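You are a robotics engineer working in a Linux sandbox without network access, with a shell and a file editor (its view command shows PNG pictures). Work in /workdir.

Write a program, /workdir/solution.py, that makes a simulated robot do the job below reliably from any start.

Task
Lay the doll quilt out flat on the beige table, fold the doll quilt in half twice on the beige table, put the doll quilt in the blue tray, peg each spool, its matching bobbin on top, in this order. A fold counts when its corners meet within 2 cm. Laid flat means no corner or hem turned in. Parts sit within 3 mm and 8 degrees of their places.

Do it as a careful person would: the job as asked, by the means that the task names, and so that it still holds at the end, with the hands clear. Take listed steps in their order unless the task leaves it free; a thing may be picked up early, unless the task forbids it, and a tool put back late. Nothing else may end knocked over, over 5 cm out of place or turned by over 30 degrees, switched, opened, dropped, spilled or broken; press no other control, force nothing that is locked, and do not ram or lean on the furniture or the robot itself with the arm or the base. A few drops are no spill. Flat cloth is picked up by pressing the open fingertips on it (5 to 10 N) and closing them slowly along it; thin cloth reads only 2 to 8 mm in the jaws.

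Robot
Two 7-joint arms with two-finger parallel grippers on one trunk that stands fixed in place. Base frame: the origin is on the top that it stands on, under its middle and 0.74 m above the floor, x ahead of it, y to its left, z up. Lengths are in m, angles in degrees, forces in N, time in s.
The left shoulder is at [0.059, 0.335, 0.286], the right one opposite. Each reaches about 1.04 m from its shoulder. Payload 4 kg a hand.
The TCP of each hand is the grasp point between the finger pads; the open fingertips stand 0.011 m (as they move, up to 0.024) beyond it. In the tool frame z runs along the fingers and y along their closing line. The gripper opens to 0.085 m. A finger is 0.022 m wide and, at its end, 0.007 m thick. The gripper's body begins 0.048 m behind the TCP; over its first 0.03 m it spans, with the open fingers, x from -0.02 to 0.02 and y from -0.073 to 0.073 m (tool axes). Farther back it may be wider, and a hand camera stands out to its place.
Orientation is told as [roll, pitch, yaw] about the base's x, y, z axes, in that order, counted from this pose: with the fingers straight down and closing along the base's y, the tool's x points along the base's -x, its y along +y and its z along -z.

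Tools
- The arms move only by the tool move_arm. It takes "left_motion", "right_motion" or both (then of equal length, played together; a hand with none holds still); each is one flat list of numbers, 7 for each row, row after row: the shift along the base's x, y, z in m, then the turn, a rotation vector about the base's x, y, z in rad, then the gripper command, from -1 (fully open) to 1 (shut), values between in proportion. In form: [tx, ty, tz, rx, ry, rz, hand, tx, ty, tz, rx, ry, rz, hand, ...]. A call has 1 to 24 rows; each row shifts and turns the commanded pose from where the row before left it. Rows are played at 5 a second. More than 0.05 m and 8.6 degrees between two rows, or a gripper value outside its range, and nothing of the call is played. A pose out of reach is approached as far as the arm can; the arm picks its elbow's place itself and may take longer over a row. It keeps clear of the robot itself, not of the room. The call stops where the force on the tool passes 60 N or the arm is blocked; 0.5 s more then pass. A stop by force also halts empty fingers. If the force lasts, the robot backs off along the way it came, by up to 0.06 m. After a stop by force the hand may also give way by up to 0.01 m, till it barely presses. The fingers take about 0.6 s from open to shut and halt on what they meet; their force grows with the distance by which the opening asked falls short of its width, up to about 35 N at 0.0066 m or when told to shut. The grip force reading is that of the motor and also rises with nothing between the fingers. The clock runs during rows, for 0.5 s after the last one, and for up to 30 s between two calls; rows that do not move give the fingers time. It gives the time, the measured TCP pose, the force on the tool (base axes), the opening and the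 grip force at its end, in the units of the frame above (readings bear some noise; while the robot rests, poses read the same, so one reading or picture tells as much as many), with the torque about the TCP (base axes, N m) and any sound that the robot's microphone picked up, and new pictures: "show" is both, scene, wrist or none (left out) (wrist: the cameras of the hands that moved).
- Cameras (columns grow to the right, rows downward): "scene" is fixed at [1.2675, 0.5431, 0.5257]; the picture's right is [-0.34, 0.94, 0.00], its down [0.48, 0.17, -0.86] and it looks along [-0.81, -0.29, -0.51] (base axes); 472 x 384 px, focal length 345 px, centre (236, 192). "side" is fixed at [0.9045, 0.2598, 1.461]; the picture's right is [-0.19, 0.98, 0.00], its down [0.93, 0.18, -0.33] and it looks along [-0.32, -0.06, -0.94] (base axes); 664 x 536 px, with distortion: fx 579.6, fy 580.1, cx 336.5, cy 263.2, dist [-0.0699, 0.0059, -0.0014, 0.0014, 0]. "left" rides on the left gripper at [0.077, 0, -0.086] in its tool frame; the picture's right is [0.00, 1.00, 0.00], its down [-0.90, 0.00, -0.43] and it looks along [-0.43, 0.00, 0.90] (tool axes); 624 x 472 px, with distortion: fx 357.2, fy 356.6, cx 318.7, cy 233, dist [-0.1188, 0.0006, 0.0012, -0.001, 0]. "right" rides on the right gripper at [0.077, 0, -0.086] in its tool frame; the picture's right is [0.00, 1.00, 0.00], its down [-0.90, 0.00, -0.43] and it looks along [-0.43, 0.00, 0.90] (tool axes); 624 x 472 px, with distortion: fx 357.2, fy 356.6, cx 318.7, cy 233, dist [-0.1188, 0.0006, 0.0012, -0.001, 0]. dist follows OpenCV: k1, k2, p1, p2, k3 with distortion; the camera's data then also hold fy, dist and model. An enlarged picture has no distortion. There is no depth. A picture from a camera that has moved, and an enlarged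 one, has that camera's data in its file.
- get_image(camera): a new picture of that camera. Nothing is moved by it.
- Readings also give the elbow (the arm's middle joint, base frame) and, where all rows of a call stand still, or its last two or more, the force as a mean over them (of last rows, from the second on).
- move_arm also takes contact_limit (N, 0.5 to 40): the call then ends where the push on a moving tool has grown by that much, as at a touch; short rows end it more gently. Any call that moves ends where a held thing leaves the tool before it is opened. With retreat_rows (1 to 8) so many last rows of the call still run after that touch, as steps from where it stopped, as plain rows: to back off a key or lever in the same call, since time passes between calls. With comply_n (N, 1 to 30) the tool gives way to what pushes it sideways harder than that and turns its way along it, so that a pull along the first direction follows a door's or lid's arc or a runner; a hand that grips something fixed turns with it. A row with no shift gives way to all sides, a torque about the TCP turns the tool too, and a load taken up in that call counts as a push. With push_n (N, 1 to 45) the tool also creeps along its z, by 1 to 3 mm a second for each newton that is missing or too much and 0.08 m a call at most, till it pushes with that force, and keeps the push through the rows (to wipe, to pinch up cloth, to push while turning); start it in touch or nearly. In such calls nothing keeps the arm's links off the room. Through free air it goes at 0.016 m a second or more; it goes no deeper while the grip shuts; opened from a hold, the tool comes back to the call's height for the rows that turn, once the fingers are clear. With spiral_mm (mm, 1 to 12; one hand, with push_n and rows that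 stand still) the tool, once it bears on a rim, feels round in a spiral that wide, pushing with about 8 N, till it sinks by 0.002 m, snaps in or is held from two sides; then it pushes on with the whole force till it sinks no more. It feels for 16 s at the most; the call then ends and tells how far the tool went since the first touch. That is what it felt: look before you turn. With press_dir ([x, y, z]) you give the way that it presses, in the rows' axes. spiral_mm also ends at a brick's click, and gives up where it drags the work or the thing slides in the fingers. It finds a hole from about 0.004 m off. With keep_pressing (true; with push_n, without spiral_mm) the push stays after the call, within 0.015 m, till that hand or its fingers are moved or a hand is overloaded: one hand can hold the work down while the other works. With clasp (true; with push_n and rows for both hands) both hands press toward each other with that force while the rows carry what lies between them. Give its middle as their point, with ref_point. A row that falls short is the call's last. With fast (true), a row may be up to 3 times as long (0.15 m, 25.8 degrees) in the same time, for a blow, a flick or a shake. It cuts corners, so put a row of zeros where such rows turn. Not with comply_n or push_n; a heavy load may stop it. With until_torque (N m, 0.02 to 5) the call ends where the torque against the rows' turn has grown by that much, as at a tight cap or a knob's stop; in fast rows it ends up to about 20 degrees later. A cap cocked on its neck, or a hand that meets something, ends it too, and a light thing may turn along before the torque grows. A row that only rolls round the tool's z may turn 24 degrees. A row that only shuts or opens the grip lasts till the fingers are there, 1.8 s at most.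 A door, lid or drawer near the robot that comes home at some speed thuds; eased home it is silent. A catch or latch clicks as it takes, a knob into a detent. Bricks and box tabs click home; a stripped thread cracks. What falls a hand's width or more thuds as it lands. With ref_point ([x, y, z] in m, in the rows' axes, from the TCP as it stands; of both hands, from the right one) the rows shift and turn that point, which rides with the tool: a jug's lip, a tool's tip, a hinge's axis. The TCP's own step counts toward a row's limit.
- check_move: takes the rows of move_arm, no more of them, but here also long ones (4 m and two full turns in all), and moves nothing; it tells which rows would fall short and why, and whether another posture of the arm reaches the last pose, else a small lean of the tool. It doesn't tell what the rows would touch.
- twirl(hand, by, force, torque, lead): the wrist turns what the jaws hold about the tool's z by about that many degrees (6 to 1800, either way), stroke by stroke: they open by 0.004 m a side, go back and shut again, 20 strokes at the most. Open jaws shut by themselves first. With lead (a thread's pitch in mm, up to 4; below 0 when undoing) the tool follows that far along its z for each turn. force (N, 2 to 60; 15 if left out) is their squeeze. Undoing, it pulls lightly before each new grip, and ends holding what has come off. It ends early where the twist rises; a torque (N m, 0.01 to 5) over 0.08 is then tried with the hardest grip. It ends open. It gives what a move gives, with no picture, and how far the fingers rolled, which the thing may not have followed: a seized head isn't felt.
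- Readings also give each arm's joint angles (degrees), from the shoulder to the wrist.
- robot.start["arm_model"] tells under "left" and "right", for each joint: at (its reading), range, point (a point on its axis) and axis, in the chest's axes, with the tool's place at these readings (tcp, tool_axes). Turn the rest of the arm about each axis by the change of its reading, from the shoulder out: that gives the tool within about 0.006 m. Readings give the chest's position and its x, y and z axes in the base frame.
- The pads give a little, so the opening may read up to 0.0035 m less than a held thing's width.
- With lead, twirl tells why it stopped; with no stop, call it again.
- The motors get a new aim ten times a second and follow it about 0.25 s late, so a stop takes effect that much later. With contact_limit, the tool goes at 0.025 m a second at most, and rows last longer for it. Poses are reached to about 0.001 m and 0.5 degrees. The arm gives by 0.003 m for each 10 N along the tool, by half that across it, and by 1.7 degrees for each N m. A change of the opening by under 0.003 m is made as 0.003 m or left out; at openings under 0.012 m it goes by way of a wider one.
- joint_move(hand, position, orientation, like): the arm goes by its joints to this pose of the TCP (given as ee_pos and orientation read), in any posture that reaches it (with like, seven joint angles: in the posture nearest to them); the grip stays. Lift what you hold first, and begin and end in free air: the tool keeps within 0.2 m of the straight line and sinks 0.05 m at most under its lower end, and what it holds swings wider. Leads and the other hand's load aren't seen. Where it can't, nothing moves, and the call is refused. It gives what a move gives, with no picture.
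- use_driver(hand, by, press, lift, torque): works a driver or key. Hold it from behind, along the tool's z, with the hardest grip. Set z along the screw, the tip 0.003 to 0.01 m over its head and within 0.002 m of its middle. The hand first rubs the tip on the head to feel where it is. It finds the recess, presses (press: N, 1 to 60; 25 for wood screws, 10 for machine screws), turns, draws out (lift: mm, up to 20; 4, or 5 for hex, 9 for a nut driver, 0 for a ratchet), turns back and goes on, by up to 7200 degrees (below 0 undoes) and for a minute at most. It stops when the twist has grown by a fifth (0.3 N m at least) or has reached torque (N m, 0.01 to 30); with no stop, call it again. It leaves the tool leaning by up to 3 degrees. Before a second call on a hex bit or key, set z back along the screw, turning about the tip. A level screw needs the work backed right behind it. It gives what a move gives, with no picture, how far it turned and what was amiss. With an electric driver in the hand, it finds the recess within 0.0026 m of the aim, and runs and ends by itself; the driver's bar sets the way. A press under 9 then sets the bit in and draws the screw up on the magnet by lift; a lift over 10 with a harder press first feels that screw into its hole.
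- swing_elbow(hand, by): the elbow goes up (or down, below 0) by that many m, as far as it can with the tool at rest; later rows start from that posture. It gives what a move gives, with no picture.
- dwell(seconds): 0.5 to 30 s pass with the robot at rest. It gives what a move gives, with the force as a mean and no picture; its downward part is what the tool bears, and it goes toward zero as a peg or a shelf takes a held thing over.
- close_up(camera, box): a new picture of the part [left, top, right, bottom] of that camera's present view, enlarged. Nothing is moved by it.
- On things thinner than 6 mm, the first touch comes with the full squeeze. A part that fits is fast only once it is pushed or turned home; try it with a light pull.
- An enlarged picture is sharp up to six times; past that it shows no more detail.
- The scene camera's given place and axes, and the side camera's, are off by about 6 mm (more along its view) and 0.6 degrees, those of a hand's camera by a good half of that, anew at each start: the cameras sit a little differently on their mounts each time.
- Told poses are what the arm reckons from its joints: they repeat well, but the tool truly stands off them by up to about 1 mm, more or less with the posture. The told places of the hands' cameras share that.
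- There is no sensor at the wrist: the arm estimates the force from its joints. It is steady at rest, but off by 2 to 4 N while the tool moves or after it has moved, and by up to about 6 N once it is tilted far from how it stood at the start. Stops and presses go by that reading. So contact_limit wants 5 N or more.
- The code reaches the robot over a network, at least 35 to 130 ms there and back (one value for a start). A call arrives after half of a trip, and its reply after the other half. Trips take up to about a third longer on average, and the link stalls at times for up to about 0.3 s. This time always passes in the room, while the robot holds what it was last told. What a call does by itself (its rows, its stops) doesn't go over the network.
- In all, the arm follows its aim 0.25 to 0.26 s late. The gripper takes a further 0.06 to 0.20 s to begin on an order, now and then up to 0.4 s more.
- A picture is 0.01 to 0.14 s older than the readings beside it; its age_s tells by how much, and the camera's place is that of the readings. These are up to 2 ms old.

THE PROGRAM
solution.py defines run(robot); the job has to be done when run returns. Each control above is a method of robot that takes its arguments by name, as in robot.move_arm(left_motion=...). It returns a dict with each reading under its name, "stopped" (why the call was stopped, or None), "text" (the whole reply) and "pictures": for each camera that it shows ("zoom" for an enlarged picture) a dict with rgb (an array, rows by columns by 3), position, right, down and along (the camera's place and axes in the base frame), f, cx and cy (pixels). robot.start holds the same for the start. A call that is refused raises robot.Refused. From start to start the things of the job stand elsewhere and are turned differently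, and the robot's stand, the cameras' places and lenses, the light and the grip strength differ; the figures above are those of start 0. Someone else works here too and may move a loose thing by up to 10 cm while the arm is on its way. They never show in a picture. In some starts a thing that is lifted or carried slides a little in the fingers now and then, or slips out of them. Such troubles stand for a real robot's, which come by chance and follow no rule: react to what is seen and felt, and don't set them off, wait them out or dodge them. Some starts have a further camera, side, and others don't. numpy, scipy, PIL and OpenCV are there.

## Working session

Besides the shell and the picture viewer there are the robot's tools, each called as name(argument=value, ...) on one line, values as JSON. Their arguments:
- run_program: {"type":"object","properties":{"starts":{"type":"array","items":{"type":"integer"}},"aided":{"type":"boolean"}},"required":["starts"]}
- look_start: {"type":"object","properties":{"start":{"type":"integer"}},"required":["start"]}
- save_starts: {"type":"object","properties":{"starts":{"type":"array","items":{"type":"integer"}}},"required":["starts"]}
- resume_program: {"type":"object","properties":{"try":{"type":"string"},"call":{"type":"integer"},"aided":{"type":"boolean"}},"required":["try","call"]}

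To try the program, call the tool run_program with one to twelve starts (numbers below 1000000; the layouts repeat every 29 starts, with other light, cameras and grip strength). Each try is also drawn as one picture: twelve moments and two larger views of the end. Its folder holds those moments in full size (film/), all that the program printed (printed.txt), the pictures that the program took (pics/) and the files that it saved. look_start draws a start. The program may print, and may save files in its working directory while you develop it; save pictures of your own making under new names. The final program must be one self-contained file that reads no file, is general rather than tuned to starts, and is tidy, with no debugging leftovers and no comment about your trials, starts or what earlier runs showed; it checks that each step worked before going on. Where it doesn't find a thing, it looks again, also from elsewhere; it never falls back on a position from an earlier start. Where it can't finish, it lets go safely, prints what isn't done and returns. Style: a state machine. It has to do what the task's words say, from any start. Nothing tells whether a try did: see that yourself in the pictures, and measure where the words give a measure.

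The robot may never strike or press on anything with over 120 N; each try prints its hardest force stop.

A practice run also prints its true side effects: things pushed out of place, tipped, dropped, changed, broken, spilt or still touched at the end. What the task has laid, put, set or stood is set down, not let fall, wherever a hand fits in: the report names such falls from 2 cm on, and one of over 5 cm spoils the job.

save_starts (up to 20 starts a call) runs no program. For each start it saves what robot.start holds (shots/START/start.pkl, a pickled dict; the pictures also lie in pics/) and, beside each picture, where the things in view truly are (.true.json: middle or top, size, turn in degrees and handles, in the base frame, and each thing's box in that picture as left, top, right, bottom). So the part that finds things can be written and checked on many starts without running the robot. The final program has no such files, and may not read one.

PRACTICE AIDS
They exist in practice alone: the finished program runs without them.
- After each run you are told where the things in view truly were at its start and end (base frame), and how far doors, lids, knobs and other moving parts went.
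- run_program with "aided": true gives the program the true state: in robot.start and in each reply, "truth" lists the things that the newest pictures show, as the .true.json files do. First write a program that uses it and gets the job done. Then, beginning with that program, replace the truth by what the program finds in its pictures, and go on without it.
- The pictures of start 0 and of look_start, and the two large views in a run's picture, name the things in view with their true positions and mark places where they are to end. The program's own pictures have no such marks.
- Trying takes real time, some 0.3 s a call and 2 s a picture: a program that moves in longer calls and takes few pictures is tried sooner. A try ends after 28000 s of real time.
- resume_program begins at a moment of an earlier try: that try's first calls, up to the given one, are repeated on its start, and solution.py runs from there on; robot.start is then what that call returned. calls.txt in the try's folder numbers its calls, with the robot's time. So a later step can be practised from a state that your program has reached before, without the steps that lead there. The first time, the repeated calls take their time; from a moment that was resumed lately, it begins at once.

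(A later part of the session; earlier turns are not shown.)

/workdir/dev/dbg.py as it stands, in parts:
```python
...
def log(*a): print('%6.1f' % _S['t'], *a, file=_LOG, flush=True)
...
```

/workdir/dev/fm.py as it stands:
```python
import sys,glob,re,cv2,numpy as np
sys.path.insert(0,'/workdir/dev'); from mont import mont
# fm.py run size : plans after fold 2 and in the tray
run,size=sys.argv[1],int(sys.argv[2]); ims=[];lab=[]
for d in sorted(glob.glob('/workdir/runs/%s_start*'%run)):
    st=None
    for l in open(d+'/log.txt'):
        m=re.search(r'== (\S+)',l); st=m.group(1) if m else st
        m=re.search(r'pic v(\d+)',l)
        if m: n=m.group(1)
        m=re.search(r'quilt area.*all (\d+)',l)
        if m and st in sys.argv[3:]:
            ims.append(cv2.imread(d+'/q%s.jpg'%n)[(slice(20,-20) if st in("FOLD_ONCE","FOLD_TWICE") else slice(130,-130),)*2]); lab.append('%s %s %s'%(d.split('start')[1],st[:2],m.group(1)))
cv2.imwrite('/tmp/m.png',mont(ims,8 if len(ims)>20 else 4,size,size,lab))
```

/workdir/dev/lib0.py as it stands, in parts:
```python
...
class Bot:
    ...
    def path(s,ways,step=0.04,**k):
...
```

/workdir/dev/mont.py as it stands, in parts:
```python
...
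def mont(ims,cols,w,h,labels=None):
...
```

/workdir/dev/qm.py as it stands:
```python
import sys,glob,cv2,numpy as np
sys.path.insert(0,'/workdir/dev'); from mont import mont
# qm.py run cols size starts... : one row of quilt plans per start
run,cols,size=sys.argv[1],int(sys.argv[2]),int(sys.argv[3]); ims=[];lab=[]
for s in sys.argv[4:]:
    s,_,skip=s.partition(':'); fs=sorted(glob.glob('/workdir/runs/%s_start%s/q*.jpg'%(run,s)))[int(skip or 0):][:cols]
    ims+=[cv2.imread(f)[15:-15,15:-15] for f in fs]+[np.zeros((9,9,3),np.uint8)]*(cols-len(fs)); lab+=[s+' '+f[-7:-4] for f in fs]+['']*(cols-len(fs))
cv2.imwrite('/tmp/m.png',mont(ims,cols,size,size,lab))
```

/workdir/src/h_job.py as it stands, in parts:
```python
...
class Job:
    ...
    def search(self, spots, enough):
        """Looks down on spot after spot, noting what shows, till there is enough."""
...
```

```bash
cd /workdir && wc -l dev/x*.py dev/y*.py; cat dev/x7.py | head -70; for r in 054 055 056 057 058 059 060 061 062; do echo "-- $r"; grep -E "REL|quilt area" runs/${r}_*/log.txt | cut -c1-190 | head -12; done
```

```text
   61 dev/x1.py
   25 dev/x2.py
   23 dev/x3.py
   12 dev/x4.py
   28 dev/x5.py
    9 dev/x6.py
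   42 dev/x7.py
   88 dev/y1.py
   29 dev/y2.py
  317 total

def gather(self, pinches, quilt, press, lead=0):
    arms = self.arms
    self.touch(pinches, quilt)
    w = pinches['right'].width
    for part in PAR.get('steps', ((0.080, 0.080, 0.073, 0.073), (0.064, 0.064, 0.051, 0.051), (0.038, 0.038, 0.025, 0.025))):
        arms.play({h: [[0, 0, 0, 0, 0, 0, grip_command(g)] for g in part] for h in HANDS}, push_n=press)
    rel('pressed'); zoom('g', 'right', at(pinches['right'].xy, 0.012), 0.07)
    up = PAR.get('up', 0.007)
    arms.play({h: [[0, 0, up / 2, 0, 0, 0, arms.grip[h]]] * 2 for h in HANDS}); rel('unloaded'); log([arms.pos(h)[2] for h in HANDS])
    arms.play({h: [[0, 0, PAR.get('up2', 0.001), 0, 0, 0, grip_command(g)] for g in (0.018, 0.018, 0.012, 0.012, 0, 0)] for h in HANDS}); rel('shut')
    zoom('g', 'right', at(pinches['right'].xy, 0.012), 0.07)
    self.check_grip(pinches)
QuiltHandler.gather = gather
def lay(self, goal, angle, path):
    arms = self.arms
    middle, direction, span = self.held_pair()
    span += PAR.get('st', 0.004)
    forward = along(angle - 90)
    ahead, high, lean = path[0]
    turns = [(t, direction + t * (angle - direction)) for t in (1 / 3, 2 / 3)]
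    self.carry([pair(middle, 0.05, direction, span), pair(middle, high, direction, span)])
    zoom('up', 'right', arms.pos('right') - [0, 0, 0.03], 0.07)
    self.carry([pair(middle + t * (goal + ahead * forward - middle), high, turned, span, -t * lean * along(turned - 90)) for t, turned in turns]
               + [pair(goal + ahead * forward, high, angle, span, -lean * forward)], step=0.04)
    for d, z, lean in path[1:]:
        self.carry([pair(goal + d * forward, z, angle, span, -lean * forward)], step=0.03)
    p = at(arms.pos('right')[:2] - 0.03 * forward - 0.015 * along(angle), 0.01)
    zoom('laid', 'right', p, 0.07)
    arms.set_gap(HANDS, 0.035); zoom('open', 'right', p, 0.07); rel('open')
    self.release(HANDS, 0.035)
    self.scene.quilt = None
QuiltHandler.lay_packet = lambda self, goal, angle, path: lay(self, goal, angle, PAR.get('path', path))
P1 = ((-0.14, 0.21, 35), (-0.09, 0.15, 35), (-0.04, 0.10, 35), (-0.01, 0.07, 35), (0.02, 0.055, 35), (0.04, 0.048, 35))
P2 = ((-0.14, 0.21, 20), (-0.09, 0.15, 35), (-0.04, 0.10, 45), (-0.01, 0.07, 50), (0.02, 0.055, 50), (0.04, 0.045, 50))
CFG = {59: dict(path=P1), 60: dict(path=P2, up=0.012)}
def run(robot):
    job, st = resume(robot, AFTER1[start_no()]); cloth = job.cloth
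    PAR.update(o2=0.003, w2=0.085, push2=7); PAR.update(CFG[run_no()])
    try:
        q = cloth.look(); cloth.fold_twice(q)
    except Exception: log(traceback.format_exc())
-- 054
 179.6 quilt area 0.490 flat False box [0.3359 0.1688] 45.1 hem 0.68 Q [(268, -288, 4), (602, -292, 1), (602, -288, 1), (267, -288, 1)] open 0.49 top 0.012 pair 4 all 336
 189.2 REL touch    [(-163, -75, 4), (170, -76, 1), (171, -73, 1), (-164, -75, 1)] all 336 top 12 gaps 0.0853 0.0853
 190.3 REL g3       [(-163, -73, 4), (169, -77, 1), (170, -74, 1), (-165, -73, 1)] all 336 top 12 gaps 0.086 0.0857
 192.1 REL g5       [(-156, -61, 4), (165, -63, 1), (165, -60, 1), (-158, -62, 1)] all 324 top 31 gaps 0.0823 0.0775
 193.1 REL g7       [(-144, -65, 3), (161, -62, 1), (161, -60, 1), (-150, -63, 1)] all 312 top 33 gaps 0.0704 0.0717
 194.7 REL g9       [(-121, -82, 3), (130, -84, 1), (131, -81, 1), (-129, -79, 2)] all 261 top 31 gaps 0.0592 0.0619
 196.0 REL g10      [(-119, -79, 3), (130, -81, 1), (131, -78, 1), (-129, -77, 2)] all 261 top 31 gaps 0.0517 0.053
 197.3 REL g11      [(-119, -76, 4), (127, -82, 1), (128, -80, 1), (-132, -72, 2)] all 261 top 31 gaps 0.0425 0.0432
 198.7 REL g12      [(-119, -74, 4), (127, -80, 1), (128, -78, 1), (-133, -68, 2)] all 263 top 32 gaps 0.0343 0.0337
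 200.1 REL g13      [(-118, -69, 4), (128, -77, 1), (128, -75, 1), (-134, -61, 2)] all 263 top 32 gaps 0.0235 0.0224
 201.5 REL g14      [(-121, -65, 4), (128, -78, 1), (129, -75, 1), (-137, -57, 2)] all 268 top 33 gaps 0.0112 0.0129
 203.2 REL g17      [(-118, -69, 4), (133, -72, 1), (134, -70, 1), (-133, -61, 2)] all 268 top 33 gaps 0.0037 0.0105
-- 055
 179.6 quilt area 0.490 flat False box [0.3359 0.1689] 45.0 hem 0.68 Q [(268, -288, 4), (602, -292, 1), (602, -288, 1), (267, -288, 1)] open 0.49 top 0.012 pair 4 all 336
 189.1 REL touch    [(-164, -75, 4), (169, -75, 1), (169, -72, 1), (-166, -75, 1)] all 336 top 12 gaps 0.0853 0.0853
 190.1 REL g0.00    [(-164, -75, 4), (168, -76, 1), (169, -72, 1), (-166, -75, 1)] all 336 top 12 gaps 0.0853 0.0853
 191.3 REL g0.06    [(-162, -75, 4), (165, -79, 1), (167, -74, 1), (-163, -75, 1)] all 331 top 13 gaps 0.0792 0.0789
 192.6 REL g0.14    [(-158, -75, 4), (163, -78, 1), (164, -75, 1), (-160, -74, 1)] all 325 top 15 gaps 0.0721 0.0724
 194.5 REL g0.25    [(-154, -72, 4), (158, -78, 1), (158, -74, 1), (-155, -72, 1)] all 315 top 23 gaps 0.0629 0.0632
 196.1 REL g0.40    [(-148, -75, 4), (152, -80, 1), (152, -77, 1), (-150, -75, 1)] all 303 top 28 gaps 0.0507 0.0503
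 197.5 REL g0.55    [(-142, -75, 4), (144, -80, 1), (144, -77, 1), (-143, -75, 1)] all 289 top 31 gaps 0.0377 0.0384
 199.1 REL g0.70    [(-134, -74, 4), (140, -78, 1), (139, -76, 1), (-136, -75, 1)] all 277 top 32 gaps 0.0252 0.0248
 200.5 REL g0.85    [(-128, -75, 4), (133, -80, 1), (133, -77, 1), (-132, -75, 1)] all 267 top 33 gaps 0.0129 0.0105
 206.3 REL g1.00    [(-128, -74, 4), (131, -78, 1), (133, -76, 1), (-132, -74, 1)] all 266 top 35 gaps 0.0027 0.0037
 209.9 REL carried  [(-37, -73, 61), (-15, -68, 54), (-30, -76, 56), (-32, -73, 53)] all 24 top 214 gaps 0.0027 0.0037
-- 056
 179.6 quilt area 0.490 flat False box [0.3359 0.1689] 45.0 hem 0.68 Q [(268, -288, 4), (602, -292, 1), (602, -288, 1), (267, -288, 1)] open 0.49 top 0.012 pair 4 all 336
 188.8 REL touch    [(-164, -76, 4), (169, -74, 1), (169, -71, 1), (-165, -76, 1)] all 336 top 13 gaps 0.0503 0.0503
 189.7 REL g0.00    [(-164, -75, 4), (168, -75, 1), (169, -72, 1), (-166, -75, 1)] all 336 top 12 gaps 0.0503 0.0503
 191.0 REL g0.06    [(-164, -75, 4), (167, -77, 1), (168, -73, 1), (-166, -74, 1)] all 335 top 13 gaps 0.0469 0.0469
 192.2 REL g0.14    [(-160, -76, 4), (166, -78, 1), (166, -73, 1), (-163, -74, 1)] all 330 top 13 gaps 0.0425 0.0422
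 193.6 REL g0.25    [(-158, -76, 4), (162, -79, 1), (162, -75, 1), (-160, -75, 1)] all 323 top 15 gaps 0.0367 0.0364
 195.0 REL g0.40    [(-154, -75, 4), (158, -79, 1), (157, -75, 1), (-157, -75, 1)] all 315 top 20 gaps 0.0272 0.0289
 196.3 REL g0.55    [(-151, -75, 3), (152, -80, 1), (153, -76, 1), (-155, -74, 1)] all 309 top 22 gaps 0.0218 0.0211
 198.6 REL g0.70    [(-136, -84, 4), (151, -76, 1), (153, -72, 1), (-153, -73, 2)] all 307 top 22 gaps 0.0129 0.015
 199.9 REL g0.85    [(-135, -85, 3), (147, -81, 1), (148, -77, 1), (-154, -72, 2)] all 303 top 23 gaps 0.0065 0.0061
 201.1 REL g1.00    [(-126, -93, 3), (146, -82, 1), (148, -77, 1), (-151, -74, 2)] all 300 top 23 gaps 0.0027 0.002
 204.7 REL carried  [(-44, -88, 59), (-20, -68, 37), (0, -14, 1), (-20, -17, 1)] all 104 top 202 gaps 0.0027 0.002
-- 057
 179.6 quilt area 0.490 flat False box [0.3359 0.1689] 45.0 hem 0.68 Q [(268, -288, 4), (602, -292, 1), (602, -288, 1), (267, -288, 1)] open 0.49 top 0.012 pair 4 all 336
 189.4 REL touch    [(-165, -73, 4), (168, -78, 1), (169, -74, 1), (-166, -73, 1)] all 336 top 12 gaps 0.0853 0.0853
 191.7 REL g0.14    [(-158, -72, 4), (163, -78, 1), (163, -75, 1), (-162, -71, 1)] all 326 top 16 gaps 0.0707 0.0724
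 193.7 REL g0.40    [(-147, -74, 4), (153, -78, 1), (154, -75, 1), (-151, -73, 1)] all 305 top 28 gaps 0.0507 0.0507
 195.8 REL g0.70    [(-134, -74, 3), (140, -79, 1), (140, -77, 1), (-141, -73, 1)] all 283 top 32 gaps 0.0252 0.0252
 197.2 REL g0.85    [(-126, -74, 4), (132, -73, 1), (133, -71, 1), (-139, -68, 2)] all 273 top 34 gaps 0.0119 0.0122
 202.9 REL g1.00    [(-127, -74, 4), (131, -72, 1), (132, -70, 1), (-139, -69, 2)] all 272 top 35 gaps 0.0031 0.0044
 204.5 REL carried  [(-13, -72, 50), (10, -72, 47), (2, -74, 45), (-5, -52, 31)] all 31 top 213 gaps 0.0031 0.0027
 207.2 REL carried  [(-40, -78, 67), (-23, -73, 56), (-38, -79, 59), (-37, -52, 44)] all 34 top 218 gaps 0.0031 0.0027
 210.1 REL carried  [(-144, -72, 4), (-122, -69, 1), (-137, -70, 2), (-145, -41, 2)] all 37 top 36 gaps 0.0037 0.0027
 211.8 REL open     [(-146, -72, 4), (-122, -69, 1), (-137, -70, 2), (-145, -41, 2)] all 37 top 35 gaps 0.0357 0.0354
 215.4 REL released [(-144, -72, 4), (-121, -70, 1), (-136, -71, 2), (-144, -41, 2)] all 37 top 30 gaps 0.0357 0.0347
-- 058
 179.6 quilt area 0.490 flat False box [0.3359 0.1689] 45.0 hem 0.68 Q [(268, -288, 4), (602, -292, 1), (602, -288, 1), (267, -288, 1)] open 0.49 top 0.012 pair 4 all 336
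 188.8 REL touch    [(-163, -76, 4), (169, -76, 1), (169, -72, 1), (-165, -75, 1)] all 336 top 13 gaps 0.0853 0.0853
 190.5 REL g0.14    [(-159, -76, 4), (164, -78, 1), (164, -74, 1), (-161, -74, 1)] all 326 top 16 gaps 0.0728 0.0721
 192.8 REL g0.40    [(-147, -75, 4), (152, -78, 1), (153, -74, 1), (-150, -75, 1)] all 304 top 29 gaps 0.05 0.05
 195.0 REL g0.70    [(-135, -73, 4), (141, -77, 1), (142, -73, 1), (-138, -73, 1)] all 281 top 31 gaps 0.0248 0.0255
 196.9 REL g0.85    [(-128, -75, 3), (136, -77, 1), (137, -74, 1), (-134, -72, 1)] all 272 top 32 gaps 0.0133 0.0143
 202.6 REL g1.00    [(-98, -94, 3), (132, -78, 1), (134, -74, 1), (-126, -82, 2)] all 261 top 36 gaps 0.0044 0.0031
 204.2 REL carried  [(-15, -93, 74), (9, -63, 48), (-3, -64, 47), (-8, -82, 44)] all 47 top 214 gaps 0.0027 0.0031
 206.8 REL carried  [(-31, -97, 89), (-17, -69, 55), (-29, -71, 57), (-34, -82, 55)] all 47 top 217 gaps 0.0027 0.0031
 209.9 REL carried  [(-125, -95, 13), (-130, -60, 1), (-149, -70, 6), (-149, -78, 10)] all 37 top 40 gaps 0.0027 0.0031
 211.6 REL open     [(-126, -95, 12), (-130, -60, 1), (-148, -70, 7), (-150, -79, 12)] all 37 top 32 gaps 0.0347 0.0354
 213.5 REL released [(-123, -114, 13), (-132, -80, 1), (-148, -92, 6), (-147, -101, 11)] all 37 top 31 gaps 0.0347 0.0354
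-- 059
 179.6 quilt area 0.490 flat False box [0.3359 0.1689] 45.0 hem 0.68 Q [(268, -288, 4), (602, -292, 1), (602, -288, 1), (267, -288, 1)] open 0.49 top 0.012 pair 4 all 336
 188.8 REL touch    [(-164, -75, 4), (169, -75, 1), (170, -72, 1), (-165, -76, 1)] all 336 top 12 gaps 0.0853 0.0853
 195.3 REL pressed  [(-136, -75, 3), (140, -78, 1), (141, -75, 1), (-142, -71, 2)] all 284 top 32 gaps 0.0252 0.0252
 196.3 REL unloaded [(-134, -77, 3), (139, -79, 1), (141, -75, 1), (-141, -74, 1)] all 282 top 33 gaps 0.0248 0.0248
 198.2 REL shut     [(-133, -72, 4), (131, -81, 1), (132, -78, 1), (-141, -67, 2)] all 275 top 43 gaps 0.0027 0.0037
 199.8 REL carried  [(-13, -71, 51), (19, -73, 55), (-7, -75, 55), (-5, -55, 32)] all 39 top 217 gaps 0.0027 0.0037
 202.3 REL carried  [(-44, -71, 62), (-13, -71, 56), (-30, -78, 58), (-39, -55, 39)] all 35 top 217 gaps 0.0027 0.0037
 203.4 REL carried  [(-30, -71, 3), (-4, -69, 1), (-26, -72, 2), (-38, -55, 1)] all 37 top 157 gaps 0.0027 0.0037
 204.6 REL carried  [(-75, -76, 7), (-32, -82, 1), (-64, -79, 1), (-88, -55, 2)] all 62 top 107 gaps 0.0027 0.0037
 205.6 REL carried  [(-105, -76, 6), (-63, -82, 1), (-93, -78, 1), (-118, -54, 2)] all 62 top 76 gaps 0.0027 0.0037
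 206.5 REL carried  [(-139, -74, 4), (-94, -81, 1), (-123, -78, 1), (-148, -53, 2)] all 61 top 62 gaps 0.0027 0.0037
 207.3 REL carried  [(-145, -72, 5), (-113, -83, 1), (-133, -80, 2), (-159, -58, 2)] all 53 top 55 gaps 0.0027 0.0037
-- 060
 180.4 quilt area 0.489 flat False box [0.3352 0.1694] 45.0 hem 0.68 Q [(268, -288, 4), (602, -292, 1), (602, -288, 1), (267, -288, 1)] open 0.49 top 0.012 pair 4 all 336
 190.1 REL touch    [(-164, -74, 4), (168, -75, 1), (169, -72, 1), (-166, -74, 1)] all 336 top 12 gaps 0.0853 0.0853
 196.4 REL pressed  [(-134, -73, 4), (139, -78, 1), (140, -75, 1), (-137, -73, 1)] all 278 top 32 gaps 0.0248 0.0248
 197.7 REL unloaded [(-134, -75, 4), (139, -78, 1), (140, -75, 1), (-136, -76, 1)] all 276 top 37 gaps 0.0245 0.0245
 200.2 REL shut     [(-132, -78, 4), (132, -72, 1), (134, -69, 1), (-132, -79, 1)] all 267 top 44 gaps 0.0041 0.0037
 202.7 REL carried  [(-17, -93, 53), (5, -70, 52), (1, -73, 47), (-3, -93, 50)] all 32 top 215 gaps 0.0041 0.0037
 205.2 REL carried  [(-48, -90, 60), (-20, -71, 54), (-34, -71, 52), (-42, -92, 55)] all 34 top 215 gaps 0.0041 0.0037
 206.3 REL carried  [(-28, -80, 3), (-6, -72, 1), (-19, -72, 1), (-29, -78, 1)] all 23 top 154 gaps 0.0041 0.0037
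 207.5 REL carried  [(-67, -77, 4), (-46, -74, 1), (-63, -74, 1), (-65, -78, 2)] all 21 top 104 gaps 0.0041 0.0037
 208.4 REL carried  [(-98, -77, 3), (-76, -75, 1), (-93, -75, 1), (-95, -77, 2)] all 22 top 73 gaps 0.0041 0.0037
 209.4 REL carried  [(-123, -91, 2), (-106, -75, 1), (-123, -75, 1), (-117, -87, 1)] all 23 top 58 gaps 0.0037 0.0037
 210.2 REL carried  [(-130, -88, 8), (-127, -76, 1), (-144, -74, 1), (-138, -90, 3)] all 21 top 48 gaps 0.0041 0.0037
-- 061
 154.2 quilt area 0.967 flat True box [0.3315 0.3373] 45.4 hem 0.99 Q [(274, -304, 2), (604, -313, 1), (603, 22, 6), (272, 22, 1)] open 0.97 top 0.013 pair 331 all 471
 181.6 quilt area 0.481 flat False box [0.1656 0.3371] 45.1 hem 0.67 Q [(419, -441, 1), (421, -444, 1), (424, -112, 5), (410, -113, 1)] open 0.49 top 0.017 pair 15 all 332
-- 062
 181.7 quilt area 0.480 flat False box [0.165  0.3363] 45.3 hem 0.67 Q [(419, -441, 1), (421, -444, 1), (424, -112, 5), (410, -113, 1)] open 0.49 top 0.017 pair 15 all 332
 228.3 quilt area 0.247 flat False box [0.1702 0.171 ] 44.7 hem 0.51 Q [(416, -167, 11), (413, -158, 9), (429, -168, 5), (415, -165, 1)] open 0.26 top 0.021 pair 15 all 19
```

```bash
cd /workdir && for s in 30 31 32 33 36 37 38 39 40; do echo "--- $s"; grep -B12 '== FOLD_ONCE' runs/070_start$s/log.txt | grep "quilt area" | tail -1 | cut -c1-190;  sed -n '/== FOLD_ONCE/,/== FOLD_TWICE/p' runs/070_start$s/log.txt | grep -E "drift|touch|closed|carried" | sed -E 's/ open [01]\.[0-9]* top/ top/; s/^ *[0-9.]+ +//' | cut -c1-170; done
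```

```text
--- 30
 417.3 quilt area 0.949 flat True box [0.335 0.329] 42.7 hem 1.00 Q [(216, -252, 10), (227, 62, 10), (556, 53, 2), (536, -270, 2)] open 0.96 top 0.015 pair 324 all 458
drift [ 0.0026 -0.0026] 0.02
drift [ 0.002  -0.0034] 0.02
touch gaps [0.0503, 0.0499] R [376.0, -251.0] 24 Q [(216, -252, 10), (227, 62, 10), (556, 53, 2), (536, -270, 2)] top 0.015 pair 324 all 458
closed gaps [0.002, 0.0027] R [378.0, -250.0] 26 Q [(231, -260, 8), (244, 59, 10), (535, 59, 2), (523, -269, 2)] top 0.017 pair 292 all 440
carried gaps [0.002, 0.002] R [228.0, -415.0] 30 Q [(373, -438, 4), (330, -116, 1), (381, -105, 1), (376, -436, 4)] top 0.027 pair 53 all 332
--- 31
 185.6 quilt area 0.981 flat True box [0.338  0.3352] 44.6 hem 1.00 Q [(253, -385, 6), (587, -389, 1), (590, -57, 1), (258, -53, 1)] open 0.99 top 0.009 pair 332 all 470
drift [-0.0028 -0.0032] 0.01
drift [-0.0014 -0.0018] 0.03
touch gaps [0.0503, 0.0503] R [422.0, -372.0] 22 Q [(253, -385, 6), (587, -389, 1), (590, -57, 1), (258, -53, 1)] top 0.009 pair 332 all 470
closed gaps [0.002, 0.002] R [424.0, -372.0] 25 Q [(276, -388, 6), (570, -389, 1), (573, -54, 1), (276, -54, 1)] top 0.017 pair 297 all 447
carried gaps [0.002, 0.002] R [261.0, -417.0] 29 Q [(409, -433, 1), (410, -430, 1), (412, -98, 1), (408, -97, 1)] top 0.025 pair 4 all 336
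--- 32
 356.9 quilt area 0.971 flat True box [0.3394 0.332 ] 45.1 hem 1.00 Q [(248, 23, 8), (578, 27, 12), (581, -300, 6), (257, -302, 1)] open 0.97 top 0.012 pair 327 all 464
drift [-0.0004 -0.0056] 0.02
drift [-0.0006 -0.0046] 0.02
touch gaps [0.0504, 0.0504] R [414.0, -286.0] 24 Q [(248, 23, 8), (578, 27, 12), (581, -300, 6), (257, -302, 1)] top 0.012 pair 327 all 464
closed gaps [0.002, 0.0049] R [416.0, -287.0] 25 Q [(270, 25, 8), (562, 29, 11), (569, -301, 6), (274, -299, 1)] top 0.018 pair 296 all 442
carried gaps [0.002, 0.002] R [263.0, -415.0] 30 Q [(407, -100, 1), (412, -108, 17), (414, -436, 6), (410, -433, 1)] top 0.028 pair 18 all 335
--- 33
 409.2 quilt area 0.974 flat True box [0.3333 0.3344] 44.2 hem 1.00 Q [(588, -35, 1), (583, -363, 9), (257, -363, 1), (260, -32, 14)] open 0.98 top 0.014 pair 329 all 466
drift [ 0.0002 -0.0004] 0.02
drift [0.0016 0.0006] 0.04
touch gaps [0.0504, 0.0499] R [422.0, -346.0] 22 Q [(588, -35, 1), (582, -363, 10), (257, -363, 1), (260, -32, 14)] top 0.014 pair 329 all 466
closed gaps [0.0019, 0.0024] R [423.0, -347.0] 26 Q [(571, -33, 1), (566, -360, 10), (276, -363, 1), (279, -30, 14)] top 0.018 pair 292 all 443
carried gaps [0.0019, 0.0024] R [229.0, -417.0] 30 Q [(377, -100, 2), (376, -427, 13), (377, -432, 4), (379, -98, 1)] top 0.025 pair 10 all 334
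--- 36
 287.0 quilt area 0.989 flat True box [0.3381 0.3346] 45.1 hem 1.00 Q [(605, -379, 1), (270, -383, 1), (273, -51, 7), (602, -47, 3)] open 1.00 top 0.009 pair 332 all 473
drift [ 0.0034 -0.0046] 0.03
drift [ 0.0036 -0.0034] 0.03
touch gaps [0.0504, 0.0504] R [441.0, -365.0] 22 Q [(605, -379, 1), (271, -383, 1), (273, -51, 7), (602, -47, 3)] top 0.009 pair 332 all 472
closed gaps [0.002, 0.0024] R [441.0, -365.0] 25 Q [(587, -382, 1), (293, -385, 1), (291, -49, 6), (585, -48, 3)] top 0.022 pair 294 all 446
carried gaps [0.002, 0.0024] R [293.0, -417.0] 30 Q [(443, -431, 1), (441, -433, 1), (439, -97, 1), (443, -99, 3)] top 0.025 pair 5 all 336
--- 37
 576.3 quilt area 0.973 flat True box [0.3323 0.3358] 46.2 hem 1.00 Q [(588, 35, 3), (584, -298, 4), (262, -304, 2), (259, 17, 12)] open 0.99 top 0.012 pair 329 all 470
drift [0.0044 0.0014] 0.02
drift [0.0026 0.0012] 0.02
touch gaps [0.0504, 0.0504] R [425.0, -282.0] 23 Q [(588, 35, 3), (584, -298, 4), (262, -304, 2), (259, 17, 12)] top 0.012 pair 329 all 470
closed gaps [0.0048, 0.0024] R [426.0, -282.0] 25 Q [(568, 39, 3), (570, -294, 3), (279, -305, 2), (277, 17, 12)] top 0.017 pair 292 all 449
carried gaps [0.002, 0.0024] R [237.0, -417.0] 28 Q [(390, -100, 7), (384, -433, 5), (387, -435, 3), (384, -105, 1)] top 0.024 pair 10 all 335
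--- 38
 340.5 quilt area 0.985 flat True box [0.3366 0.3351] 45.0 hem 1.00 Q [(247, 10, 1), (582, 11, 1), (576, -320, 1), (247, -322, 2)] open 0.98 top 0.008 pair 332 all 472
drift [-0.0014  0.0002] 0.03
drift [-0.0016 -0.0004] 0.03
touch gaps [0.0504, 0.0504] R [413.0, -305.0] 23 Q [(247, 10, 1), (583, 11, 1), (576, -320, 1), (248, -322, 2)] top 0.009 pair 332 all 472
closed gaps [0.002, 0.0024] R [414.0, -306.0] 25 Q [(268, 12, 1), (561, 13, 1), (559, -320, 1), (267, -322, 2)] top 0.018 pair 293 all 446
carried gaps [0.002, 0.0024] R [272.0, -416.0] 31 Q [(417, -98, 1), (423, -98, 2), (422, -431, 2), (423, -433, 1)] top 0.025 pair 6 all 335
--- 39
 326.0 quilt area 0.965 flat True box [0.335 0.334] 46.0 hem 0.95 Q [(606, -336, 1), (593, -4, 1), (266, -13, 1), (275, -333, 1)] open 0.98 top 0.013 pair 331 all 469
drift [0.0012 0.0016] 0.03
drift [0.0024 0.0004] 0.03
touch gaps [0.05, 0.05] R [440.0, -321.0] 22 Q [(606, -336, 1), (593, -4, 1), (266, -13, 1), (275, -333, 1)] top 0.013 pair 331 all 469
closed gaps [0.002, 0.002] R [441.0, -321.0] 25 Q [(591, -337, 1), (577, -3, 1), (287, -3, 4), (299, -334, 1)] top 0.018 pair 292 all 451
carried gaps [0.002, 0.002] R [227.0, -416.0] 31 Q [(379, -433, 1), (375, -100, 1), (371, -91, 1), (359, -422, 1)] top 0.024 pair 23 all 342
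--- 40
 392.4 quilt area 0.968 flat True box [0.3395 0.332 ] 45.4 hem 1.00 Q [(602, -309, 2), (591, 8, 24), (269, 18, 3), (285, -312, 6)] open 0.97 top 0.024 pair 323 all 466
drift [ 0.0008 -0.0034] 0.02
drift [ 0.0026 -0.0018] 0.03
touch gaps [0.0499, 0.0503] R [442.0, -293.0] 23 Q [(602, -309, 2), (590, 8, 24), (269, 18, 3), (285, -312, 6)] top 0.024 pair 322 all 466
closed gaps [0.002, 0.002] R [443.0, -293.0] 25 Q [(590, -309, 2), (573, 11, 23), (291, 19, 2), (303, -310, 5)] top 0.025 pair 287 all 444
carried gaps [0.002, 0.002] R [281.0, -416.0] 30 Q [(430, -437, 14), (424, -114, 24), (429, -103, 1), (411, -428, 1)] top 0.025 pair 26 all 334
```

```bash
cd /workdir && sed -i 's/8 if len(ims)>20 else 4/8 if len(ims)>20 else 5/' dev/fm.py; python3 - <<'EOF'
import sys,glob,re,cv2,numpy as np
sys.path.insert(0,'/workdir/dev'); from mont import mont
ims=[];lab=[]
for d in sorted(glob.glob('/workdir/runs/070_start*')):
    last=None
    for l in open(d+'/log.txt'):
        m=re.search(r'pic v(\d+)',l)
        if m: n=m.group(1)
        if 'quilt area' in l: last=n
        if '== FOLD_ONCE' in l: ims.append(cv2.imread(d+'/q%s.jpg'%last)); lab.append(d[-2:])
cv2.imwrite('/tmp/m.png',mont(ims,5,400,400,lab))
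EOF
```

```text
(no output)
```

View /tmp/m.png

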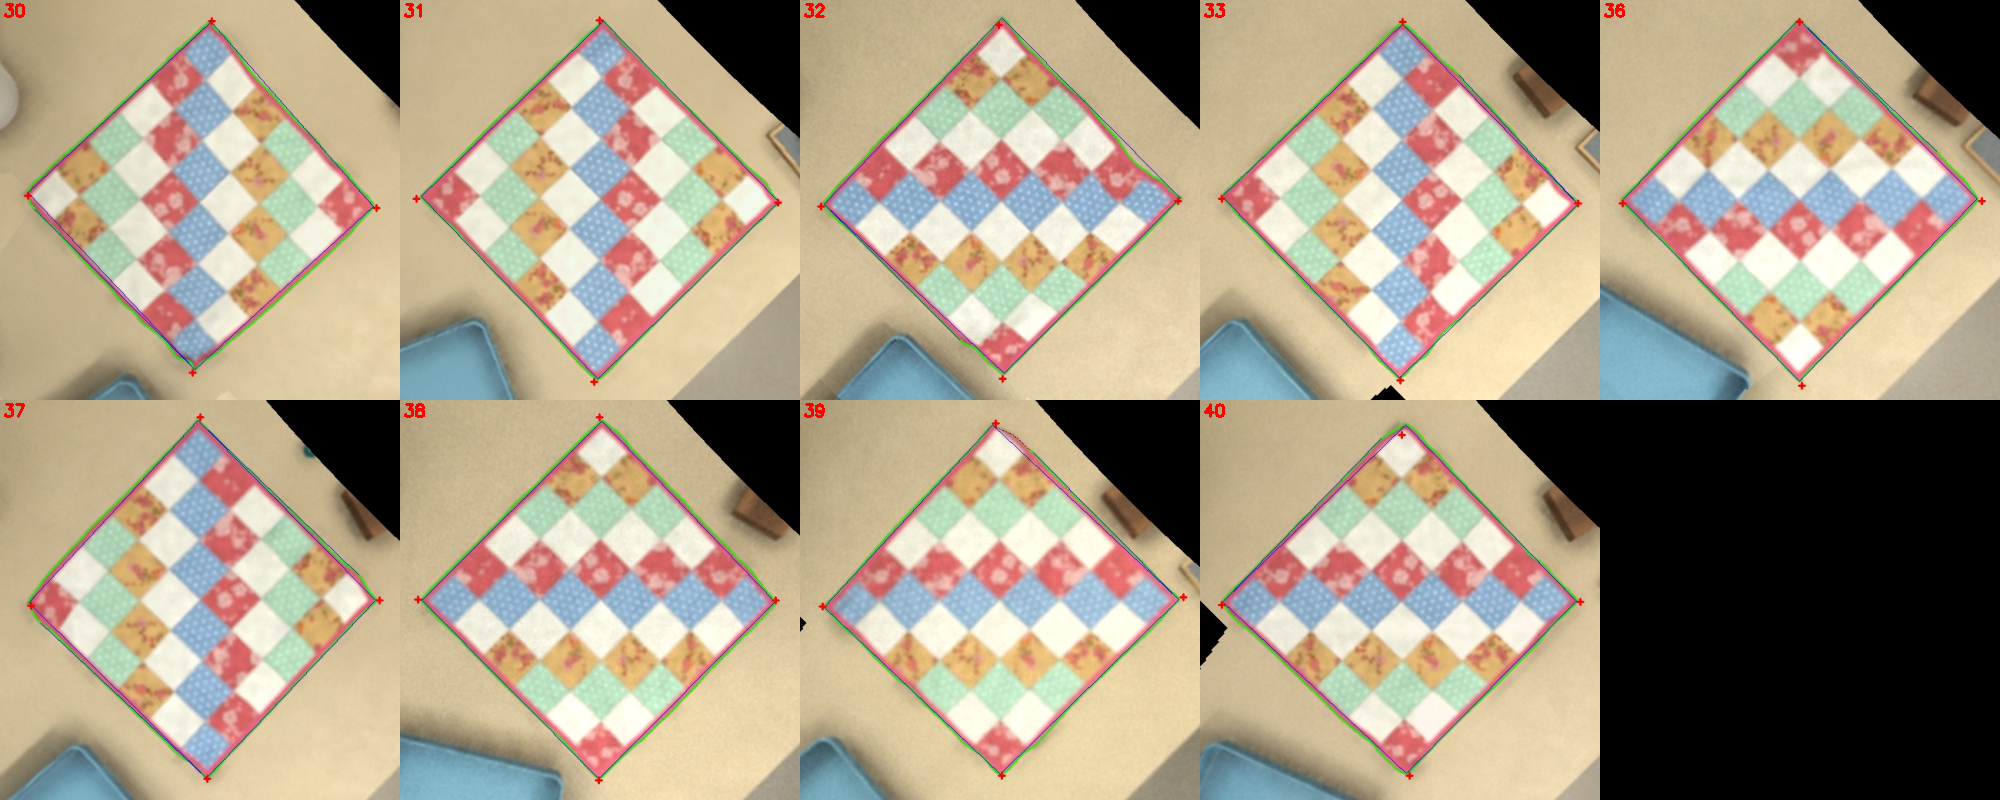

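```bash
cd /workdir && for s in 30 39 40; do echo "--- $s"; sed -n '1,/== FOLD_ONCE/p' runs/070_start$s/log.txt | grep -E "quilt area|WIPE|wiped|SMOOTH|SPREAD" | tail -12 | sed -E 's/ open [01]\.[0-9]* top/ top/; s/box.*hem/hem/; s/gaps.*Q/Q/' | cut -c1-170; done; echo; sed -n '/SPREAD 0.278/,$p' runs/070_start34/log.txt | head -30 | cut -c1-260
```

```text
--- 30
 284.4 quilt area 0.327 flat False hem 0.66 Q [(207, -388, 24), (368, -223, 12), (623, -313, 26), (472, -310, 1)] top 0.026 pair 230 all 422
 284.4 SPREAD 0.433 0.61 [(np.float64(0.61), np.float64(-0.29), np.float64(0.0)), (np.float64(0.228), np.float64(-0.34), np.float64(0.0))]
 318.3 quilt area 0.364 flat False hem 0.55 Q [(204, -376, 15), (370, -161, 12), (631, -337, 10), (462, -238, 1)] top 0.035 pair 272 all 429
 318.3 SPREAD 0.299 0.93 [(np.float64(0.595), np.float64(-0.333), np.float64(0.0)), (np.float64(0.384), np.float64(-0.195), np.float64(0.0))]
 349.6 quilt area 0.623 flat False hem 0.73 Q [(281, -315, 11), (297, -11, 9), (608, -47, 9), (524, -176, 1)] top 0.036 pair 304 all 423
 349.6 SPREAD 0.259 1.0 [(np.float64(0.499), np.float64(-0.215), np.float64(-0.7509579007286309)), (np.float64(0.296), np.float64(-0.277), np.float64(0.7509579007286309))
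 381.4 quilt area 0.785 flat False hem 0.81 Q [(259, -346, 3), (274, -91, 31), (579, -50, 1), (573, -310, 1)] top 0.039 pair 260 all 436
 381.4 SMOOTH 0.123 1.0
 397.8 quilt area 0.940 flat False hem 1.00 Q [(237, -275, 10), (252, 25, 9), (578, 30, 2), (556, -295, 2)] top 0.015 pair 325 all 458
 397.8 WIPE right 0 [0.    0.014 0.007 0.006]
 409.4    wiped Q [(216, -252, 10), (226, 65, 11), (557, 52, 2), (536, -270, 2)] top 0.015 pair 323 all 458
 417.3 quilt area 0.949 flat True hem 1.00 Q [(216, -252, 10), (227, 62, 10), (556, 53, 2), (536, -270, 2)] top 0.015 pair 324 all 458
--- 39
 137.1 SPREAD 0.303 0.06 [(np.float64(0.435), np.float64(-0.18), np.float64(0.0)), (np.float64(0.227), np.float64(-0.328), np.float64(0.0))]
 172.4 quilt area 0.386 flat False hem 0.55 Q [(554, -313, 17), (515, -249, 1), (374, -251, 1), (271, -377, 6)] top 0.037 pair 163 all 290
 215.3 quilt area 0.316 flat False hem 0.63 Q [(472, -166, 1), (413, -119, 4), (278, -223, 4), (284, -326, 18)] top 0.055 pair 104 all 247
 215.3 SPREAD 0.263 1.0 [(np.float64(0.431), np.float64(-0.163), np.float64(-0.49345881931120417)), (np.float64(0.287), np.float64(-0.323), np.float64(0.49345881931120417
 251.6 quilt area 0.689 flat False hem 0.87 Q [(552, -360, 1), (448, -104, 1), (166, -194, 4), (256, -375, 20)] top 0.044 pair 277 all 420
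 251.6 SPREAD 0.294 1.0 [(np.float64(0.439), np.float64(-0.124), np.float64(0.0)), (np.float64(0.208), np.float64(-0.213), np.float64(0.0))]
 285.5 quilt area 0.884 flat False hem 0.95 Q [(581, -298, 1), (540, 4, 1), (235, -12, 1), (260, -308, 4)] top 0.022 pair 305 all 449
 285.5 SMOOTH 0.122 -1.0
 307.0 quilt area 0.970 flat False hem 0.96 Q [(579, -363, 1), (561, -33, 1), (240, -33, 7), (247, -360, 1)] top 0.013 pair 331 all 473
 307.0 WIPE left 0 [0.011 0.    0.006 0.003]
 318.8    wiped Q [(606, -336, 1), (593, -4, 1), (266, -13, 1), (275, -333, 1)] top 0.013 pair 331 all 469
 326.0 quilt area 0.965 flat True hem 0.95 Q [(606, -336, 1), (593, -4, 1), (266, -13, 1), (275, -333, 1)] top 0.013 pair 331 all 469
--- 40
 282.5 SMOOTH 0.188 -1.0
 301.0 quilt area 0.940 flat False hem 0.91 Q [(597, -426, 1), (566, -123, 3), (270, -98, 2), (268, -419, 1)] top 0.025 pair 322 all 463
 301.0 WIPE left 0 [0.015 0.003 0.009 0.005]
 314.4    wiped Q [(629, -399, 1), (610, -95, 6), (310, -67, 1), (302, -384, 1)] top 0.015 pair 317 all 460
 322.0 quilt area 0.934 flat False hem 0.86 Q [(631, -397, 1), (608, -93, 6), (310, -68, 1), (303, -384, 1)] top 0.022 pair 316 all 460
 322.0 WIPE left 0 [0.018 0.004 0.008 0.003]
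 335.6    wiped Q [(647, -346, 25), (658, -60, 6), (363, -13, 1), (337, -329, 1)] top 0.025 pair 311 all 438
 342.8 quilt area 0.865 flat False hem 0.75 Q [(647, -343, 25), (660, -59, 6), (366, -12, 1), (341, -325, 1)] top 0.026 pair 308 all 435
 342.8 SPREAD 0.285 1.0 [(np.float64(0.606), np.float64(-0.317), np.float64(0.0)), (np.float64(0.369), np.float64(-0.296), np.float64(0.0))]
 375.5 quilt area 0.840 flat False hem 0.96 Q [(589, -354, 1), (625, -85, 22), (301, -51, 3), (303, -371, 1)] top 0.031 pair 320 all 431
 375.5 SMOOTH 0.123 1.0
 392.4 quilt area 0.968 flat True hem 1.00 Q [(602, -309, 2), (591, 8, 24), (269, 18, 3), (285, -312, 6)] top 0.024 pair 323 all 466

 219.7 SPREAD 0.278 1.0 [(np.float64(0.538), np.float64(-0.318), np.float64(0.0)), (np.float64(0.397), np.float64(-0.138), np.float64(0.0))]
 224.0    pic v022_left
 224.0 drift [-0.0014 -0.0038] 0.14
 224.0    pic v023_right
 224.0 drift [ 0.0016 -0.0032] 0.04
 227.9    touch gaps [0.05, 0.0503] Fz [1.6, 0.6] Q [(588, -320, 3), (404, -100, 1), (371, -354, 1), (409, -294, 18)] open 0.41 top 0.049 pair 256 all 287
 230.0    closed gaps [0.0056, 0.0027] Fz [8.7, 6.9] Q [(552, -352, 1), (375, -124, 1), (372, -356, 1), (410, -297, 20)] open 0.34 top 0.049 pair 232 all 288
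 235.8    carried gaps [0.0032, 0.002] Fz [1.7, -1.0] Q [(600, -337, 357), (308, -339, 352), (328, -392, 91), (445, -381, 163)] open 0.14 top 0.387 pair 267 all 384
 239.1 stretch 0.228 0.239
 244.2    carried gaps [0.0032, 0.002] Fz [1.4, -0.7] Q [(603, -64, 1), (307, -59, 1), (320, -313, 12), (463, -254, 6)] open 0.57 top 0.034 pair 254 all 377
 246.8    ELBOW v 0.236 [0.4229, 0.3835, 0.0268] [-50.7, 61.4, -69.0, 120.3, 72.9, 59.0, -104.2]
 248.0    ELBOW v 0.236 [0.423, 0.3834, 0.0267] [-50.6, 61.4, -68.9, 120.3, 72.8, 59.0, -104.1]
 249.9    ELBOW v 0.281 [0.4505, 0.4111, 0.2015] [-59.5, 49.4, -87.0, 103.1, 50.6, 79.2, -83.3]
 249.9    released gaps [0.05, 0.05] Fz [1.3, -0.2] Q [(590, 3, 1), (314, -30, 1), (320, -313, 12), (463, -254, 6)] open 0.61 top 0.031 pair 278 all 415
 249.9 == FLATTEN  real 979 calls 112 j3 [-87.0, -1.2] elbow v 0.281
 250.9    ELBOW v 0.286 [0.4516, 0.4223, 0.2053] [-60.5, 49.4, -87.0, 101.9, 50.6, 80.2, -81.1]
 250.9    STOP stopped in row 2 (left hand): the arm was blocked (upper arm on something outside); the commanded pose is now the measured one
 250.9 MISHAP stopped in row 2 (left hand): the arm was blocked (upper arm on something outside); the commanded pose is now the measured one
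 250.9 == FLATTEN  real 980 calls 113 j3 [-87.0, -1.2] elbow v 0.286
 251.8    ELBOW v 0.286 [0.4552, 0.4245, 0.2091] [-60.5, 49.4, -87.1, 101.0, 50.4, 80.6, -79.3]
 251.8    STOP stopped in row 2 (left hand): the arm was blocked (upper arm on something outside); the commanded pose is now the measured one
 251.8 MISHAP stopped in row 2 (left hand): the arm was blocked (upper arm on something outside); the commanded pose is now the measured one
 251.8 == FLATTEN  real 981 calls 114 j3 [-87.1, -1.2] elbow v 0.286
 252.7    ELBOW v 0.286 [0.4578, 0.4279, 0.2126] [-60.5, 49.3, -87.0, 100.0, 50.3, 81.3, -77.3]
 252.7    STOP stopped in row 2 (left hand): the arm was blocked (upper arm on something outside); the commanded pose is now the measured one
 252.7 MISHAP stopped in row 2 (left hand): the arm was blocked (upper arm on something outside); the commanded pose is now the measured one
 252.7 == FLATTEN  real 983 calls 115 j3 [-87.0, -1.2] elbow v 0.286
 253.6    ELBOW v 0.286 [0.4607, 0.4296, 0.2168] [-60.5, 49.2, -87.1, 99.0, 50.0, 81.7, -75.5]
 253.6    STOP stopped in row 2 (left hand): the arm was blocked (upper arm on something outside); the commanded pose is now the measured one
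 253.6 MISHAP stopped in row 2 (left hand): the arm was blocked (upper arm on something outside); the commanded pose is now the measured one
```

```bash
cd /workdir && sed -n '/SPREAD 0.249/,$p' runs/070_start35/log.txt | head -16 | cut -c1-330; python3 dev/qm.py 070 12 165 29 35 37
```

```text
 513.7 SPREAD 0.249 0.83 [(np.float64(0.44), np.float64(-0.124), np.float64(-1.7504055738745423)), (np.float64(0.259), np.float64(-0.033), np.float64(1.7504055738745423))]
 518.2    pic v060_left
 518.2 drift [-0.0026 -0.0026] 0.18
 518.2    pic v061_right
 518.2 drift [ 0.0004 -0.0046] 0.14
 521.0    touch gaps [0.05, 0.0504] Fz [1.5, 0.2] Q [(237, -73, 3), (447, -168, 8), (602, -28, 1), (448, -94, 1)] open 0.38 top 0.032 pair 212 all 368
 523.1    closed gaps [0.0036, 0.0048] Fz [9.5, 11.0] Q [(259, -30, 6), (455, -131, 1), (602, -35, 1), (450, -91, 1)] open 0.32 top 0.035 pair 201 all 343
 527.7    carried gaps [0.0032, 0.0024] Fz [-1.3, -0.7] Q [(272, -48, 348), (513, -40, 353), (585, -45, 201), (475, -18, 340)] open 0.19 top 0.389 pair 206 all 346
 530.1 stretch 0.2 0.251
 535.1    carried gaps [0.0032, 0.0024] Fz [0.6, 1.1] Q [(242, -311, 3), (535, -313, 12), (607, -165, 1), (466, -309, 9)] open 0.30 top 0.033 pair 224 all 393
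 540.5    released gaps [0.0504, 0.0504] Fz [-2.6, 0.6] Q [(322, -288, 20), (591, -379, 3), (617, -366, 51), (572, -342, 44)] open 0.23 top 0.187 pair 256 all 306
 540.5 == FLATTEN  real 1731 calls 294 j3 [22.4, -14.6] elbow v -0.090
 545.8    pic v062_right
 549.1    SHORT right [0.2775 0.3323 0.3973] [  0.268   0.383   0.396 225.     23.688  23.688] [71.2, 36.3, -19.5, 49.5, 33.1, 71.4, -43.3] time_s: 549.1
left_ee_pos: [0.4602, 0.5299, 0.2489]
left_orientation: [0.1, 0.3, -134.9]
```

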